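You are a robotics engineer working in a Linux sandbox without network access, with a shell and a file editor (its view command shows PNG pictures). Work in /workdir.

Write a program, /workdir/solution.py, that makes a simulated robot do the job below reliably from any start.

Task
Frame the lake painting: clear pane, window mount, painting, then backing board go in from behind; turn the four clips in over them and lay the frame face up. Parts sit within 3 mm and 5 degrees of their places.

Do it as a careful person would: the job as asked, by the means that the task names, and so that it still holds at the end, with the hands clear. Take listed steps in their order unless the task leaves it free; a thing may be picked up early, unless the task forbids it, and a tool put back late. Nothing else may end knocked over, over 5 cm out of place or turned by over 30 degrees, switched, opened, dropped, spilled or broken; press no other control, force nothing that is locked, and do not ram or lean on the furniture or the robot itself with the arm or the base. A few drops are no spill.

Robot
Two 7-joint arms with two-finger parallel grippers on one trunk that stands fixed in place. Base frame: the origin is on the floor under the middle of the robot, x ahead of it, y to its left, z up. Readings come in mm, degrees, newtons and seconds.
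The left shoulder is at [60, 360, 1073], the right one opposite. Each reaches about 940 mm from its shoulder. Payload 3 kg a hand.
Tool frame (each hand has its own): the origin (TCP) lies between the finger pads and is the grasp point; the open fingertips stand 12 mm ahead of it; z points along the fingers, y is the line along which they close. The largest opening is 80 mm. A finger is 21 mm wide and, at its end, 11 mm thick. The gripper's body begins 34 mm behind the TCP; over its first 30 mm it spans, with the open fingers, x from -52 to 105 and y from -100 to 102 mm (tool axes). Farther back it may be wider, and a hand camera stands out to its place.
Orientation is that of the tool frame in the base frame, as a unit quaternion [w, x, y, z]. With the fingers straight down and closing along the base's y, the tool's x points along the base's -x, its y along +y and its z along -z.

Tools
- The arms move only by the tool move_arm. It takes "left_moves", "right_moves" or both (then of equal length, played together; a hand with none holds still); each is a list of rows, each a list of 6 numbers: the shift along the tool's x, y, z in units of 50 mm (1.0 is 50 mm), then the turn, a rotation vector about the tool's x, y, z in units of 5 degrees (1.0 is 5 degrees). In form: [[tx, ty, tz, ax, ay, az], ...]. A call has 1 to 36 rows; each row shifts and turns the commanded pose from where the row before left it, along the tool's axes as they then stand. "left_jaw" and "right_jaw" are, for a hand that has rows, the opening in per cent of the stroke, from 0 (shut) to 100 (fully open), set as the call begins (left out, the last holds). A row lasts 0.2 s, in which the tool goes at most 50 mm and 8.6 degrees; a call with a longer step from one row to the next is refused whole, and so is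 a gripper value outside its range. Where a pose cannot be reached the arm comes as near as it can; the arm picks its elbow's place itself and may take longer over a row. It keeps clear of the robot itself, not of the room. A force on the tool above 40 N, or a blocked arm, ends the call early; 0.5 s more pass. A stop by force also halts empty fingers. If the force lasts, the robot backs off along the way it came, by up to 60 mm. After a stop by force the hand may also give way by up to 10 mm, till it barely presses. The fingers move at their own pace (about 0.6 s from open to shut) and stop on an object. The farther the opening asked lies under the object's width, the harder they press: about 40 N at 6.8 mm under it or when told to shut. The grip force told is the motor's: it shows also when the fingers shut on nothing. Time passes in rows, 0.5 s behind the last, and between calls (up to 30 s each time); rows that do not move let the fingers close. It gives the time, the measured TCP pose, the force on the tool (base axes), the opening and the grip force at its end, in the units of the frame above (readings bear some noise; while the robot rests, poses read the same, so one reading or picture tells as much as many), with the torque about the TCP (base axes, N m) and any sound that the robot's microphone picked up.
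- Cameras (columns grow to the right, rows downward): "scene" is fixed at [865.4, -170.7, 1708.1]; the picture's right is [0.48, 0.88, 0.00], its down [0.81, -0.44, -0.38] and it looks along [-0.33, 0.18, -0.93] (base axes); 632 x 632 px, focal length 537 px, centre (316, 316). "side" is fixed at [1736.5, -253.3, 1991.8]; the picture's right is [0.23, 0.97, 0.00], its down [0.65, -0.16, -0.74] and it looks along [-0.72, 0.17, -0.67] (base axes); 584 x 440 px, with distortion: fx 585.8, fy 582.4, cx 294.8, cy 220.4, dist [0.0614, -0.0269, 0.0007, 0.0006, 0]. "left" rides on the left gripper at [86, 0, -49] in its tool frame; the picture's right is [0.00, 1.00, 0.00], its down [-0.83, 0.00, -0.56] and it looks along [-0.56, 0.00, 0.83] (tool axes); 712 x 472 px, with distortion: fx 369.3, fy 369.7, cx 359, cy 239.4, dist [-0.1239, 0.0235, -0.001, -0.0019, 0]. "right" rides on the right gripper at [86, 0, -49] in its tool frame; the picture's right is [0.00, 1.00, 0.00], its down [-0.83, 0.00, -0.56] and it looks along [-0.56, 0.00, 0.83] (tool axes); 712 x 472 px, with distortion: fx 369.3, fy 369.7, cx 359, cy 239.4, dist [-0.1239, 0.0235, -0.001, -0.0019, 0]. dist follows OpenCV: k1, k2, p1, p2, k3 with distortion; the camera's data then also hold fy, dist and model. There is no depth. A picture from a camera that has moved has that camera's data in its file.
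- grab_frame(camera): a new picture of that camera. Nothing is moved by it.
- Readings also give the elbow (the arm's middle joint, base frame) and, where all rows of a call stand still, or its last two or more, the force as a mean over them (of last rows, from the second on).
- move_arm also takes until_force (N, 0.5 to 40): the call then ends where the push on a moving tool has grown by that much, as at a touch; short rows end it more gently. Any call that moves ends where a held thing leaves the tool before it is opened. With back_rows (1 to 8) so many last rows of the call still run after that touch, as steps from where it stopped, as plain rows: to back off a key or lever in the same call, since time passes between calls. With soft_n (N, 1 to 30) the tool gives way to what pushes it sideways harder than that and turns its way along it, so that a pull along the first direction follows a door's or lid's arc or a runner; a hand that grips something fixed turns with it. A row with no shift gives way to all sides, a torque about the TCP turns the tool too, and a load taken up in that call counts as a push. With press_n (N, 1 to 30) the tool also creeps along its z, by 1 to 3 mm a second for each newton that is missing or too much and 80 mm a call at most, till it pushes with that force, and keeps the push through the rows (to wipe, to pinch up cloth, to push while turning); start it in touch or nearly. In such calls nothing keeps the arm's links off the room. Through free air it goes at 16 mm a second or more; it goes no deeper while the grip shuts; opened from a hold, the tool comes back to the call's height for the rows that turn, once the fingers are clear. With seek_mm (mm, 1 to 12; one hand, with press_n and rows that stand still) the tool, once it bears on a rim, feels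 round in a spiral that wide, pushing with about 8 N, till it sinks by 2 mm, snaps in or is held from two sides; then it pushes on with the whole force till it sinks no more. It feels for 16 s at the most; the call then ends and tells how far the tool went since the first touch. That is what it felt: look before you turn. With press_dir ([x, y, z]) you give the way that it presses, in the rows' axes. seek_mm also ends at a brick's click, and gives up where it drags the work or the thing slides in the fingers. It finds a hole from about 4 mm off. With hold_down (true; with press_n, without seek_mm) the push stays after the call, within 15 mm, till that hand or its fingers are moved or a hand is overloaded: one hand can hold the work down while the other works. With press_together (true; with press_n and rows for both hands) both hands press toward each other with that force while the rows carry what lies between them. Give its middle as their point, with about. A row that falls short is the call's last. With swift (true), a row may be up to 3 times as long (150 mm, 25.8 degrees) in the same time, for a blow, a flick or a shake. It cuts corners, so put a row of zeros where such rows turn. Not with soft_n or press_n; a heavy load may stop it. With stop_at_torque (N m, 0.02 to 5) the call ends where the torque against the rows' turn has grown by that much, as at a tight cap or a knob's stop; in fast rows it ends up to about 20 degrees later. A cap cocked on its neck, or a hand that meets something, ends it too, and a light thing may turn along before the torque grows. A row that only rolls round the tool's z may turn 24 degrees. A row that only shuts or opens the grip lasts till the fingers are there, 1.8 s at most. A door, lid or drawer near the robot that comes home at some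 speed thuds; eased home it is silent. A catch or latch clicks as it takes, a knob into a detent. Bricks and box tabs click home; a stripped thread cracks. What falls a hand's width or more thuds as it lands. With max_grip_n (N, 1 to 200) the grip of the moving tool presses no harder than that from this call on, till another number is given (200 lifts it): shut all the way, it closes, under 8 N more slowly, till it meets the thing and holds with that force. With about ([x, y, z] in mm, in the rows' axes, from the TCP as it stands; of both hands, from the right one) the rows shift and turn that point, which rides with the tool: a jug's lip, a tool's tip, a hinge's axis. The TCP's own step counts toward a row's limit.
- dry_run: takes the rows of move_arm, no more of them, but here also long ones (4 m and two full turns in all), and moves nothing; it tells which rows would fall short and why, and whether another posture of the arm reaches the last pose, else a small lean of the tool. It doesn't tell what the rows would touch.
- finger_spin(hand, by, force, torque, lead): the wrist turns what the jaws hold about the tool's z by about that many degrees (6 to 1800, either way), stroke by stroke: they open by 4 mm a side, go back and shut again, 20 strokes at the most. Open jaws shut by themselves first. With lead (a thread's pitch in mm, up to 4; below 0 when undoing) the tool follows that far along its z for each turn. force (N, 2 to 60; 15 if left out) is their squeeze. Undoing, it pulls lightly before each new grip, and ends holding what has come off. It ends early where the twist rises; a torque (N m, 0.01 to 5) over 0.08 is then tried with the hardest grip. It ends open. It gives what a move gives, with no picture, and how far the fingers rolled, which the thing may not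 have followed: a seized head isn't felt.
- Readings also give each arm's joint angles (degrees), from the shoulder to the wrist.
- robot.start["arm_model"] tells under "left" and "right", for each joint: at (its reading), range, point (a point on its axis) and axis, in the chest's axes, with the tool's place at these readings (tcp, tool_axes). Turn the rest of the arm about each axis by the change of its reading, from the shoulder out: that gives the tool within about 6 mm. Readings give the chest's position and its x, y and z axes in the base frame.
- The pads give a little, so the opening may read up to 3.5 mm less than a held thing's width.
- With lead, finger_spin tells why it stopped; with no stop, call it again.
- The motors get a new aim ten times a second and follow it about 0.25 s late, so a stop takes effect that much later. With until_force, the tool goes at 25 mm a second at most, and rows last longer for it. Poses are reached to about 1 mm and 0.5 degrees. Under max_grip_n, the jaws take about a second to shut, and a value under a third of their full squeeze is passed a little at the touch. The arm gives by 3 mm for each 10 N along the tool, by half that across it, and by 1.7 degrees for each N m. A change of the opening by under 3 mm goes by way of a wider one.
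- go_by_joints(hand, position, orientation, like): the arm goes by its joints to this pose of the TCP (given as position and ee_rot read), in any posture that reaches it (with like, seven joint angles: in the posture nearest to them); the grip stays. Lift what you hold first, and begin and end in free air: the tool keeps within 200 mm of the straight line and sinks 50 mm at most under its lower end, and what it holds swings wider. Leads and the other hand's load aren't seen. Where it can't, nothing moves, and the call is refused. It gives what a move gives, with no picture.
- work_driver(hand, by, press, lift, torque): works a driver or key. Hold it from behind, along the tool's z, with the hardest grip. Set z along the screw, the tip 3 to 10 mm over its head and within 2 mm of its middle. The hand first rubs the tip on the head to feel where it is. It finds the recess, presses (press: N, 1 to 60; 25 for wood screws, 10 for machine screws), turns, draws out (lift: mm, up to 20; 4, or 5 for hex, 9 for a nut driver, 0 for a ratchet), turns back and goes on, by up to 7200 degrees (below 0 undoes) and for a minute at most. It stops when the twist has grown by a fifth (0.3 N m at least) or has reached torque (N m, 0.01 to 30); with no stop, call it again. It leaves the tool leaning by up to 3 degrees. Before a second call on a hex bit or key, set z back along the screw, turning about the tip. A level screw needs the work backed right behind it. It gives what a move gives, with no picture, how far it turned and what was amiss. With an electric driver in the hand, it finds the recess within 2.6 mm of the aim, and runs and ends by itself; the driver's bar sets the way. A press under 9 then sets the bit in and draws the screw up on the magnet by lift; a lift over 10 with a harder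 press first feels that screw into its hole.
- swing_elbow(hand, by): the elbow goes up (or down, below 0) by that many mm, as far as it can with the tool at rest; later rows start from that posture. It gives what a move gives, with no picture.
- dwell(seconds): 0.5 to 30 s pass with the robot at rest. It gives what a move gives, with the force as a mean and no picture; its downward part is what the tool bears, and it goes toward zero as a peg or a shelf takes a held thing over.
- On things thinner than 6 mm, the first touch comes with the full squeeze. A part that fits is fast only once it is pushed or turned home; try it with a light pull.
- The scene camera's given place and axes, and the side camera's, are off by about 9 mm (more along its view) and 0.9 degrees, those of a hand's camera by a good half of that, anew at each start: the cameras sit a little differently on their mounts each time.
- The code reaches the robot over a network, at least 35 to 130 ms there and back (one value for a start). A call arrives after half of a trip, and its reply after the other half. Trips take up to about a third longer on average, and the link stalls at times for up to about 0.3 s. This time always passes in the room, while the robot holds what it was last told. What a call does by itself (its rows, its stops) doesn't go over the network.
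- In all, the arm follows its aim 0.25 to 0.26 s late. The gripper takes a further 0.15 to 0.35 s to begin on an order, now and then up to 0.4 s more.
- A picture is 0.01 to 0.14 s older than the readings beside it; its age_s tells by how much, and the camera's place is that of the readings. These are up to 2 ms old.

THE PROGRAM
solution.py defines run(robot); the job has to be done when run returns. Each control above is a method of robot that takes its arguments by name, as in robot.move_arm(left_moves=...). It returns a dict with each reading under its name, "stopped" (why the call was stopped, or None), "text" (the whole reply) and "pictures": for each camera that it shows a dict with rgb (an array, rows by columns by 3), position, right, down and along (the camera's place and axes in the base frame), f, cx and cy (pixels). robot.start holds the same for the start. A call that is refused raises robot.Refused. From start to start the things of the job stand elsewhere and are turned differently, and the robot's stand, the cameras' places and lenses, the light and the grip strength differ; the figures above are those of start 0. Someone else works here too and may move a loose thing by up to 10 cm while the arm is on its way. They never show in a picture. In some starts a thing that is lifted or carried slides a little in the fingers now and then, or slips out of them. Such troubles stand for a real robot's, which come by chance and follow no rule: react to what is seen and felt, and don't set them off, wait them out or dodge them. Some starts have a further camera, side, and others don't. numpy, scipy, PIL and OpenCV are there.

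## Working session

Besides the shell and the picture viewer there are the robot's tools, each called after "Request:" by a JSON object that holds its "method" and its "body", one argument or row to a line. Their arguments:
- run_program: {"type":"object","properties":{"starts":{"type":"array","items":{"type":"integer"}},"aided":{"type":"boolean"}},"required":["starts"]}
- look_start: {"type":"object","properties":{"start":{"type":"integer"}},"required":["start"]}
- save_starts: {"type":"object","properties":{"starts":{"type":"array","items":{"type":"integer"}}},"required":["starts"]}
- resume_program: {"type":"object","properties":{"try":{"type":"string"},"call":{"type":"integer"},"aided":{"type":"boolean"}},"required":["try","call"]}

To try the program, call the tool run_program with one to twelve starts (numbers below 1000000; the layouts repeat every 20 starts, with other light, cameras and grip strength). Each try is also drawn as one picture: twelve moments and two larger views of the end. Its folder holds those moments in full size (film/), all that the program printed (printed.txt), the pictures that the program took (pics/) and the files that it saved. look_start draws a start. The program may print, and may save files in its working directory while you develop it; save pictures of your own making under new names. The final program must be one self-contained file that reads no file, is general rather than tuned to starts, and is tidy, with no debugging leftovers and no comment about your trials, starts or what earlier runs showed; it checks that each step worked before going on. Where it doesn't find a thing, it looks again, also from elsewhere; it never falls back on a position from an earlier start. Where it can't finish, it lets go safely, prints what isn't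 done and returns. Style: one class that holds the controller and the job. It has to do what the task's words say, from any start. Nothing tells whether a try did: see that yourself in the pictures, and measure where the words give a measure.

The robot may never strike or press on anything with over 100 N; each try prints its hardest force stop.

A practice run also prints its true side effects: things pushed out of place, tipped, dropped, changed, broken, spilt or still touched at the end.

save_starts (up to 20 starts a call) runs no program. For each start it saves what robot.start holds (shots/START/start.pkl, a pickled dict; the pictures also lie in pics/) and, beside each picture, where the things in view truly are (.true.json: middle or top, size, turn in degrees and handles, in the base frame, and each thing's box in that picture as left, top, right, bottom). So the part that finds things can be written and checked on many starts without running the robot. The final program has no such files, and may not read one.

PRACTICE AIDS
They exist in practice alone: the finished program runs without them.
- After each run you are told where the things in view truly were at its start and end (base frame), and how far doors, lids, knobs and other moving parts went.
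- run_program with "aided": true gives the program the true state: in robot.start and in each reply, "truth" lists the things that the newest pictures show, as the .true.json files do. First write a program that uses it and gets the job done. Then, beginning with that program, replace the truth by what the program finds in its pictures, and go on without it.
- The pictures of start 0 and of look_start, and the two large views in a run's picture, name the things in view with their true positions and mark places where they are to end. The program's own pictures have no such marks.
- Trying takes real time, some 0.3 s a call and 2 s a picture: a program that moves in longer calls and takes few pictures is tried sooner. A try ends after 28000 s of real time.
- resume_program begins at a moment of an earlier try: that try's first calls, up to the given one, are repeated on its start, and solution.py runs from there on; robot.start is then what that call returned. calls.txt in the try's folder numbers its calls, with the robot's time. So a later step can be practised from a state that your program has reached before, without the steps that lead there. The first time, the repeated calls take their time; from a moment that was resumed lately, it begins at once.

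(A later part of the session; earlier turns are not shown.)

Request:
{"method": "run_program", "body": {
  "starts": [142,143,145,147,148,151,153,155,156,157,158,159]
}}

```text
start 142: the program ran to its end; ended at 705 s after 409 calls; force stops 0; side effects: none; picture: runs/031_start142/film.png
truly, at the start (base frame, mm): 
truly, at the end (base frame, mm): picture frame middle [545.0, -74.0, 779.0], turned 135.0 degrees; clear pane middle [546.0, -73.0, 778.0], turned 135.0 degrees; window mount middle [545.0, -73.0, 776.0], turned 135.0 degrees; lake painting middle [545.0, -73.0, 774.0], turned 135.0 degrees; backing board middle [546.0, -73.0, 771.0], turned 135.0 degrees; water mister trigger middle [665.0, 532.0, 940.0], turned to -0.0 degrees (shut 0.0, open 20.0); water mister middle [657.0, 502.0, 872.0], turned -105.0 degrees; kitchen scale middle [530.0, 318.0, 769.0], turned -45.0 degrees
truly, parts that move: back frame clip turns from 0 (shut) to 90 (open) degrees: 0 at the start, 0 to 90 on the way, 89.7 at the end; left frame clip turns from 0 (shut) to 90 (open) degrees: 0 at the start, 0 to 89.9 on the way, 89.9 at the end; front frame clip turns from 0 (shut) to 90 (open) degrees: 0 at the start, 0 to 90 on the way, 89.6 at the end; right frame clip turns from 0 (shut) to 90 (open) degrees: 0 at the start, 0 to 90 on the way, 90 at the end; kitchen scale tare button slides from 0 (shut) to 2 (open) mm: -0 at the start, -0 to -0 on the way, -0 at the end; water mister trigger turns from 0 (shut) to 20 (open) degrees: -0 at the start, -0 to -0 on the way, -0 at the end
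The painting is framed.

start 143: the program ran to its end; ended at 692 s after 405 calls; force stops 0; side effects: none; picture: runs/031_start143/film.png
truly, at the start (base frame, mm): picture frame middle [577.0, -64.0, 769.0], turned -39.0 degrees; clear pane middle [416.0, 91.0, 829.0], turned -40.0 degrees; window mount middle [739.0, -246.0, 829.0], turned -42.0 degrees; lake painting middle [444.0, 125.0, 829.0], turned -40.0 degrees; backing board middle [768.0, -213.0, 829.0], turned -42.0 degrees; kitchen scale tare button middle [544.0, 183.0, 779.0], slid to -0.0 (shut 0.0, open 2.0); sponge middle [622.0, 165.0, 776.0]; slotted block middle [428.0, 105.0, 771.0], turned -40.0 degrees; kitchen scale middle [566.0, 283.0, 769.0], turned -45.0 degrees; left frame clip middle [496.0, -4.0, 782.0], turned to 0.0 degrees (shut 0.0, open 90.0); front frame clip middle [621.0, -3.0, 782.0], turned to 0.0 degrees (shut 0.0, open 90.0); eraser middle [704.0, 96.0, 766.0], turned -20.0 degrees; back frame clip middle [533.0, -125.0, 782.0], turned to 0.0 degrees (shut 0.0, open 90.0); right frame clip middle [658.0, -124.0, 782.0], turned to 0.0 degrees (shut 0.0, open 90.0); water mister trigger middle [701.0, 497.0, 940.0], turned to -0.0 degrees (shut 0.0, open 20.0); water mister middle [693.0, 467.0, 872.0], turned -105.0 degrees
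truly, at the end (base frame, mm): picture frame middle [551.0, -89.0, 779.0], turned 136.0 degrees; clear pane middle [553.0, -89.0, 778.0], turned 136.0 degrees; window mount middle [552.0, -88.0, 776.0], turned 136.0 degrees; lake painting middle [552.0, -88.0, 774.0], turned 136.0 degrees; backing board middle [552.0, -88.0, 771.0], turned 136.0 degrees; water mister middle [693.0, 467.0, 872.0], turned -105.0 degrees; kitchen scale middle [566.0, 283.0, 769.0], turned -45.0 degrees
truly, parts that move: kitchen scale tare button slides from 0 (shut) to 2 (open) mm: -0 at the start, -0 to -0 on the way, -0 at the end; left frame clip turns from 0 (shut) to 90 (open) degrees: 0 at the start, 0 to 90 on the way, 90 at the end; front frame clip turns from 0 (shut) to 90 (open) degrees: 0 at the start, 0 to 89.9 on the way, 89.9 at the end; back frame clip turns from 0 (shut) to 90 (open) degrees: 0 at the start, 0 to 90 on the way, 88.7 at the end; right frame clip turns from 0 (shut) to 90 (open) degrees: 0 at the start, 0 to 89.6 on the way, 89.6 at the end; water mister trigger turns from 0 (shut) to 20 (open) degrees: -0 at the start, -0 to -0 on the way, -0 at the end
The painting is framed.

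start 145: the program ran to its end; ended at 707 s after 392 calls; force stops 0; side effects: none; picture: runs/031_start145/film.png
truly, at the start (base frame, mm): picture frame middle [583.0, 28.0, 769.0], turned -49.0 degrees; clear pane middle [311.0, 179.0, 829.0], turned -79.0 degrees; window mount middle [697.0, -203.0, 829.0], turned -47.0 degrees; lake painting middle [354.0, 187.0, 829.0], turned -79.0 degrees; backing board middle [729.0, -172.0, 829.0], turned -47.0 degrees; kitchen scale tare button middle [508.0, 289.0, 779.0], slid to -0.0 (shut 0.0, open 2.0); sponge middle [586.0, 271.0, 776.0]; kitchen scale middle [530.0, 389.0, 769.0], turned -45.0 degrees; water mister trigger middle [665.0, 603.0, 940.0], turned to -0.0 degrees (shut 0.0, open 20.0); eraser middle [668.0, 202.0, 766.0], turned -20.0 degrees; water mister middle [657.0, 573.0, 872.0], turned -105.0 degrees; left frame clip middle [514.0, 101.0, 782.0], turned to 0.0 degrees (shut 0.0, open 90.0); slotted block middle [710.0, -190.0, 771.0], turned -47.0 degrees; back frame clip middle [529.0, -24.0, 782.0], turned to 0.0 degrees (shut 0.0, open 90.0); front frame clip middle [637.0, 81.0, 782.0], turned to 0.0 degrees (shut 0.0, open 90.0); right frame clip middle [652.0, -45.0, 782.0], turned to 0.0 degrees (shut 0.0, open 90.0)
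truly, at the end (base frame, mm): picture frame middle [543.0, -8.0, 779.0], turned 135.0 degrees; clear pane middle [544.0, -7.0, 778.0], turned 135.0 degrees; window mount middle [544.0, -8.0, 776.0], turned 135.0 degrees; lake painting middle [545.0, -8.0, 774.0], turned 135.0 degrees; backing board middle [545.0, -8.0, 771.0], turned 135.0 degrees; kitchen scale middle [530.0, 389.0, 769.0], turned -45.0 degrees; kitchen scale tare button middle [508.0, 289.0, 779.0], slid to -0.0 (shut 0.0, open 2.0)
truly, parts that move: kitchen scale tare button slides from 0 (shut) to 2 (open) mm: -0 at the start, -0 to -0 on the way, -0 at the end; water mister trigger turns from 0 (shut) to 20 (open) degrees: -0 at the start, -0 to -0 on the way, -0 at the end; left frame clip turns from 0 (shut) to 90 (open) degrees: 0 at the start, 0 to 89.8 on the way, 89.8 at the end; back frame clip turns from 0 (shut) to 90 (open) degrees: 0 at the start, 0 to 89.5 on the way, 88.7 at the end; front frame clip turns from 0 (shut) to 90 (open) degrees: 0 at the start, 0 to 90 on the way, 89.8 at the end; right frame clip turns from 0 (shut) to 90 (open) degrees: 0 at the start, 0 to 90 on the way, 90 at the end
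The painting is framed.

start 147: the program ran to its end; ended at 685 s after 392 calls; force stops 0; side effects: none; picture: runs/031_start147/film.png
truly, at the start (base frame, mm): 
truly, at the end (base frame, mm): picture frame middle [534.0, -7.0, 779.0], turned 135.0 degrees; clear pane middle [535.0, -6.0, 778.0], turned 135.0 degrees; window mount middle [535.0, -7.0, 776.0], turned 135.0 degrees; lake painting middle [535.0, -6.0, 774.0], turned 135.0 degrees; backing board middle [534.0, -6.0, 771.0], turned 135.0 degrees; water mister middle [658.0, 573.0, 872.0], turned -105.0 degrees; kitchen scale middle [530.0, 389.0, 769.0], turned -45.0 degrees; kitchen scale tare button middle [508.0, 289.0, 779.0], slid to -0.0 (shut 0.0, open 2.0)
truly, parts that move: back frame clip turns from 0 (shut) to 90 (open) degrees: 0 at the start, 0 to 90 on the way, 89.7 at the end; left frame clip turns from 0 (shut) to 90 (open) degrees: 0 at the start, 0 to 90 on the way, 90 at the end; front frame clip turns from 0 (shut) to 90 (open) degrees: 0 at the start, 0 to 90 on the way, 89.9 at the end; right frame clip turns from 0 (shut) to 90 (open) degrees: 0 at the start, 0 to 90 on the way, 89.9 at the end; kitchen scale tare button slides from 0 (shut) to 2 (open) mm: -0 at the start, -0 to -0 on the way, -0 at the end; water mister trigger turns from 0 (shut) to 20 (open) degrees: -0 at the start, -0 to -0 on the way, -0 at the end
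The painting is framed.

start 148: the program ran to its end; ended at 692 s after 388 calls; force stops 1, the hardest at 40 N; side effects: none; picture: runs/031_start148/film.png
truly, at the start (base frame, mm): 
truly, at the end (base frame, mm): picture frame middle [537.0, -54.0, 779.0], turned 134.0 degrees; clear pane middle [537.0, -53.0, 778.0], turned 134.0 degrees; window mount middle [536.0, -54.0, 776.0], turned 134.0 degrees; lake painting middle [537.0, -55.0, 774.0], turned 134.0 degrees; backing board middle [536.0, -54.0, 771.0], turned 134.0 degrees; water mister trigger middle [666.0, 532.0, 940.0], turned to -0.0 degrees (shut 0.0, open 20.0); water mister middle [658.0, 502.0, 872.0], turned -105.0 degrees; kitchen scale middle [530.0, 318.0, 769.0], turned -45.0 degrees
truly, parts that move: back frame clip turns from 0 (shut) to 90 (open) degrees: 0 at the start, 0 to 89.9 on the way, 88.8 at the end; left frame clip turns from 0 (shut) to 90 (open) degrees: 0 at the start, 0 to 90 on the way, 89.8 at the end; front frame clip turns from 0 (shut) to 90 (open) degrees: 0 at the start, 0 to 90 on the way, 89.8 at the end; right frame clip turns from 0 (shut) to 90 (open) degrees: 0 at the start, 0 to 89.8 on the way, 89.8 at the end; kitchen scale tare button slides from 0 (shut) to 2 (open) mm: -0 at the start, -0 to -0 on the way, -0 at the end; water mister trigger turns from 0 (shut) to 20 (open) degrees: -0 at the start, -0 to -0 on the way, -0 at the end
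The painting is framed.

start 151: the program ran to its end; ended at 675 s after 382 calls; force stops 0; side effects: none; picture: runs/031_start151/film.png
truly, at the start (base frame, mm): picture frame middle [514.0, -45.0, 769.0], turned -38.0 degrees; clear pane middle [382.0, 168.0, 829.0], turned -48.0 degrees; window mount middle [692.0, -247.0, 829.0], turned -59.0 degrees; lake painting middle [415.0, 197.0, 829.0], turned -48.0 degrees; backing board middle [730.0, -224.0, 829.0], turned -59.0 degrees; sponge middle [586.0, 201.0, 776.0]; kitchen scale tare button middle [508.0, 219.0, 779.0], slid to -0.0 (shut 0.0, open 2.0); kitchen scale middle [530.0, 318.0, 769.0], turned -45.0 degrees; eraser middle [668.0, 131.0, 766.0], turned -20.0 degrees; slotted block middle [708.0, -237.0, 771.0], turned -59.0 degrees; slotted block middle [396.0, 180.0, 771.0], turned -48.0 degrees; front frame clip middle [558.0, 16.0, 782.0], turned to 0.0 degrees (shut 0.0, open 90.0); right frame clip middle [596.0, -104.0, 782.0], turned to 0.0 degrees (shut 0.0, open 90.0); water mister middle [657.0, 502.0, 872.0], turned -105.0 degrees; back frame clip middle [471.0, -107.0, 782.0], turned to 0.0 degrees (shut 0.0, open 90.0); left frame clip middle [433.0, 14.0, 782.0], turned to 0.0 degrees (shut 0.0, open 90.0)
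truly, at the end (base frame, mm): picture frame middle [510.0, -48.0, 779.0], turned 135.0 degrees; clear pane middle [512.0, -48.0, 778.0], turned 135.0 degrees; window mount middle [511.0, -47.0, 776.0], turned 135.0 degrees; lake painting middle [511.0, -47.0, 774.0], turned 135.0 degrees; backing board middle [511.0, -47.0, 771.0], turned 135.0 degrees; water mister middle [657.0, 502.0, 872.0], turned -105.0 degrees; kitchen scale middle [530.0, 318.0, 769.0], turned -45.0 degrees
truly, parts that move: kitchen scale tare button slides from 0 (shut) to 2 (open) mm: -0 at the start, -0 to -0 on the way, -0 at the end; front frame clip turns from 0 (shut) to 90 (open) degrees: 0 at the start, 0 to 90 on the way, 89.8 at the end; right frame clip turns from 0 (shut) to 90 (open) degrees: 0 at the start, 0 to 90 on the way, 90 at the end; back frame clip turns from 0 (shut) to 90 (open) degrees: 0 at the start, 0 to 90 on the way, 89.4 at the end; left frame clip turns from 0 (shut) to 90 (open) degrees: 0 at the start, 0 to 90 on the way, 90 at the end; water mister trigger turns from 0 (shut) to 20 (open) degrees: -0 at the start, -0 to -0 on the way, -0 at the end
The painting is framed.

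start 153: the program ran to its end; ended at 696 s after 397 calls; force stops 0; side effects: none; picture: runs/031_start153/film.png
truly, at the start (base frame, mm): 
truly, at the end (base frame, mm): picture frame middle [580.0, -100.0, 779.0], turned 137.0 degrees; clear pane middle [581.0, -99.0, 778.0], turned 137.0 degrees; window mount middle [580.0, -100.0, 776.0], turned 137.0 degrees; lake painting middle [579.0, -100.0, 774.0], turned 137.0 degrees; backing board middle [580.0, -100.0, 771.0], turned 137.0 degrees; water mister trigger middle [701.0, 496.0, 940.0], turned to -0.0 degrees (shut 0.0, open 20.0); water mister middle [693.0, 467.0, 872.0], turned -105.0 degrees; kitchen scale middle [566.0, 283.0, 769.0], turned -45.0 degrees
truly, parts that move: back frame clip turns from 0 (shut) to 90 (open) degrees: 0 at the start, 0 to 90 on the way, 88.5 at the end; left frame clip turns from 0 (shut) to 90 (open) degrees: 0 at the start, 0 to 89.9 on the way, 89.9 at the end; front frame clip turns from 0 (shut) to 90 (open) degrees: 0 at the start, 0 to 90 on the way, 90 at the end; right frame clip turns from 0 (shut) to 90 (open) degrees: 0 at the start, 0 to 90 on the way, 89.9 at the end; kitchen scale tare button slides from 0 (shut) to 2 (open) mm: -0 at the start, -0 to -0 on the way, -0 at the end; water mister trigger turns from 0 (shut) to 20 (open) degrees: -0 at the start, -0 to -0 on the way, -0 at the end
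The painting is framed.

start 155: the program ran to its end; ended at 697 s after 401 calls; force stops 1, the hardest at 40 N; side effects: none; picture: runs/031_start155/film.png
truly, at the start (base frame, mm): picture frame middle [591.0, -26.0, 769.0], turned -52.0 degrees; clear pane middle [426.0, 170.0, 829.0], turned -46.0 degrees; window mount middle [761.0, -190.0, 829.0], turned -75.0 degrees; lake painting middle [458.0, 201.0, 829.0], turned -46.0 degrees; backing board middle [803.0, -178.0, 829.0], turned -75.0 degrees; kitchen scale tare button middle [544.0, 254.0, 779.0], slid to -0.0 (shut 0.0, open 2.0); back frame clip middle [535.0, -76.0, 782.0], turned to 0.0 degrees (shut 0.0, open 90.0); slotted block middle [440.0, 183.0, 771.0], turned -46.0 degrees; right frame clip middle [657.0, -102.0, 782.0], turned to 0.0 degrees (shut 0.0, open 90.0); sponge middle [622.0, 236.0, 776.0]; kitchen scale middle [566.0, 354.0, 769.0], turned -45.0 degrees; left frame clip middle [526.0, 50.0, 782.0], turned to 0.0 degrees (shut 0.0, open 90.0); slotted block middle [779.0, -185.0, 771.0], turned -75.0 degrees; eraser middle [704.0, 166.0, 766.0], turned -20.0 degrees; front frame clip middle [647.0, 24.0, 782.0], turned to 0.0 degrees (shut 0.0, open 90.0); water mister trigger middle [701.0, 567.0, 940.0], turned to -0.0 degrees (shut 0.0, open 20.0)
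truly, at the end (base frame, mm): picture frame middle [581.0, -31.0, 779.0], turned 138.0 degrees; clear pane middle [582.0, -31.0, 778.0], turned 138.0 degrees; window mount middle [582.0, -32.0, 776.0], turned 138.0 degrees; lake painting middle [582.0, -32.0, 774.0], turned 138.0 degrees; backing board middle [581.0, -31.0, 771.0], turned 138.0 degrees; water mister middle [693.0, 537.0, 872.0], turned -105.0 degrees; kitchen scale middle [566.0, 354.0, 769.0], turned -45.0 degrees; kitchen scale tare button middle [544.0, 254.0, 779.0], slid to -0.0 (shut 0.0, open 2.0)
truly, parts that move: kitchen scale tare button slides from 0 (shut) to 2 (open) mm: -0 at the start, -0 to -0 on the way, -0 at the end; back frame clip turns from 0 (shut) to 90 (open) degrees: 0 at the start, 0 to 90 on the way, 89.6 at the end; right frame clip turns from 0 (shut) to 90 (open) degrees: 0 at the start, 0 to 90 on the way, 89.9 at the end; left frame clip turns from 0 (shut) to 90 (open) degrees: 0 at the start, 0 to 90 on the way, 89.9 at the end; front frame clip turns from 0 (shut) to 90 (open) degrees: 0 at the start, 0 to 90 on the way, 90 at the end; water mister trigger turns from 0 (shut) to 20 (open) degrees: -0 at the start, -0 to -0 on the way, -0 at the end
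The painting is framed.

start 156: the program ran to its end; ended at 661 s after 382 calls; force stops 0; side effects: none; picture: runs/031_start156/film.png
truly, at the start (base frame, mm): 
truly, at the end (base frame, mm): picture frame middle [526.0, 58.0, 779.0], turned 89.0 degrees; clear pane middle [527.0, 57.0, 778.0], turned 89.0 degrees; window mount middle [527.0, 57.0, 776.0], turned 89.0 degrees; lake painting middle [527.0, 58.0, 774.0], turned 89.0 degrees; backing board middle [527.0, 57.0, 771.0], turned 89.0 degrees; slotted block middle [542.0, 298.0, 771.0], turned -70.0 degrees
truly, parts that move: back frame clip turns from 0 (shut) to 90 (open) degrees: 0 at the start, 0 to 90 on the way, 88.8 at the end; left frame clip turns from 0 (shut) to 90 (open) degrees: 0 at the start, 0 to 89.9 on the way, 89.9 at the end; front frame clip turns from 0 (shut) to 90 (open) degrees: 0 at the start, 0 to 90 on the way, 89.5 at the end; right frame clip turns from 0 (shut) to 90 (open) degrees: 0 at the start, 0 to 90 on the way, 89.9 at the end; kitchen scale tare button slides from 0 (shut) to 2 (open) mm: -0 at the start, -0 to -0 on the way, -0 at the end
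The painting is framed.

start 157: the program ran to its end; ended at 680 s after 387 calls; force stops 0; side effects: none; picture: runs/031_start157/film.png
truly, at the start (base frame, mm): 
truly, at the end (base frame, mm): picture frame middle [614.0, 19.0, 779.0], turned 136.0 degrees; clear pane middle [615.0, 19.0, 778.0], turned 136.0 degrees; window mount middle [614.0, 18.0, 776.0], turned 137.0 degrees; lake painting middle [614.0, 18.0, 774.0], turned 137.0 degrees; backing board middle [614.0, 18.0, 771.0], turned 137.0 degrees; water mister trigger middle [736.0, 603.0, 940.0], turned to -0.0 degrees (shut 0.0, open 20.0); water mister middle [728.0, 573.0, 872.0], turned -105.0 degrees; kitchen scale middle [601.0, 389.0, 769.0], turned -45.0 degrees; kitchen scale tare button middle [579.0, 289.0, 779.0], slid to -0.0 (shut 0.0, open 2.0)
truly, parts that move: back frame clip turns from 0 (shut) to 90 (open) degrees: 0 at the start, 0 to 89.6 on the way, 89.4 at the end; left frame clip turns from 0 (shut) to 90 (open) degrees: 0 at the start, 0 to 90 on the way, 89.9 at the end; front frame clip turns from 0 (shut) to 90 (open) degrees: 0 at the start, 0 to 90 on the way, 89.9 at the end; right frame clip turns from 0 (shut) to 90 (open) degrees: 0 at the start, 0 to 89.9 on the way, 89.9 at the end; kitchen scale tare button slides from 0 (shut) to 2 (open) mm: -0 at the start, -0 to -0 on the way, -0 at the end; water mister trigger turns from 0 (shut) to 20 (open) degrees: -0 at the start, -0 to -0 on the way, -0 at the end
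The painting is framed.

start 158: the program ran to its end; ended at 675 s after 391 calls; force stops 0; side effects: none; picture: runs/031_start158/film.png
truly, at the start (base frame, mm): picture frame middle [604.0, -106.0, 769.0], turned -43.0 degrees; clear pane middle [424.0, 143.0, 829.0], turned -38.0 degrees; window mount middle [731.0, -295.0, 829.0], turned -55.0 degrees; lake painting middle [451.0, 178.0, 829.0], turned -38.0 degrees; backing board middle [767.0, -269.0, 829.0], turned -55.0 degrees; kitchen scale tare button middle [544.0, 183.0, 779.0], slid to -0.0 (shut 0.0, open 2.0); slotted block middle [436.0, 158.0, 771.0], turned -38.0 degrees; sponge middle [622.0, 165.0, 776.0]; kitchen scale middle [566.0, 283.0, 769.0], turned -45.0 degrees; left frame clip middle [528.0, -40.0, 782.0], turned to 0.0 degrees (shut 0.0, open 90.0); eraser middle [704.0, 96.0, 766.0], turned -20.0 degrees; front frame clip middle [653.0, -48.0, 782.0], turned to 0.0 degrees (shut 0.0, open 90.0); water mister trigger middle [701.0, 497.0, 940.0], turned to -0.0 degrees (shut 0.0, open 20.0); water mister middle [693.0, 467.0, 872.0], turned -105.0 degrees; back frame clip middle [556.0, -163.0, 782.0], turned to 0.0 degrees (shut 0.0, open 90.0); steel ruler middle [757.0, -35.0, 761.0], turned -43.0 degrees
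truly, at the end (base frame, mm): picture frame middle [593.0, -113.0, 779.0], turned 136.0 degrees; clear pane middle [593.0, -112.0, 778.0], turned 136.0 degrees; window mount middle [593.0, -112.0, 776.0], turned 136.0 degrees; lake painting middle [593.0, -112.0, 774.0], turned 136.0 degrees; backing board middle [594.0, -113.0, 771.0], turned 136.0 degrees; water mister middle [693.0, 467.0, 872.0], turned -105.0 degrees; kitchen scale middle [566.0, 283.0, 769.0], turned -45.0 degrees
truly, parts that move: kitchen scale tare button slides from 0 (shut) to 2 (open) mm: -0 at the start, -0 to -0 on the way, -0 at the end; left frame clip turns from 0 (shut) to 90 (open) degrees: 0 at the start, 0 to 90 on the way, 90 at the end; front frame clip turns from 0 (shut) to 90 (open) degrees: 0 at the start, 0 to 90 on the way, 90 at the end; water mister trigger turns from 0 (shut) to 20 (open) degrees: -0 at the start, -0 to -0 on the way, -0 at the end; back frame clip turns from 0 (shut) to 90 (open) degrees: 0 at the start, 0 to 89.6 on the way, 89.1 at the end; right frame clip turns from 0 (shut) to 90 (open) degrees: 0 at the start, 0 to 89.8 on the way, 89.7 at the end
The painting is framed.

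start 159: the program ran to its end; ended at 686 s after 406 calls; force stops 0; side effects: none; picture: runs/031_start159/film.png
truly, at the start (base frame, mm): 
truly, at the end (base frame, mm): picture frame middle [619.0, -84.0, 779.0], turned 135.0 degrees; clear pane middle [620.0, -84.0, 778.0], turned 135.0 degrees; window mount middle [620.0, -83.0, 776.0], turned 135.0 degrees; lake painting middle [620.0, -83.0, 774.0], turned 135.0 degrees; backing board middle [620.0, -84.0, 771.0], turned 135.0 degrees; water mister middle [728.0, 502.0, 872.0], turned -105.0 degrees; kitchen scale middle [601.0, 318.0, 769.0], turned -45.0 degrees
truly, parts that move: back frame clip turns from 0 (shut) to 90 (open) degrees: 0 at the start, 0 to 90 on the way, 89.7 at the end; left frame clip turns from 0 (shut) to 90 (open) degrees: 0 at the start, 0 to 89.8 on the way, 89.8 at the end; front frame clip turns from 0 (shut) to 90 (open) degrees: 0 at the start, 0 to 90 on the way, 89.9 at the end; right frame clip turns from 0 (shut) to 90 (open) degrees: 0 at the start, 0 to 90 on the way, 90 at the end; kitchen scale tare button slides from 0 (shut) to 2 (open) mm: -0 at the start, -0 to -0 on the way, -0 at the end; water mister trigger turns from 0 (shut) to 20 (open) degrees: -0 at the start, -0 to -0 on the way, -0 at the end
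The painting is framed.
```

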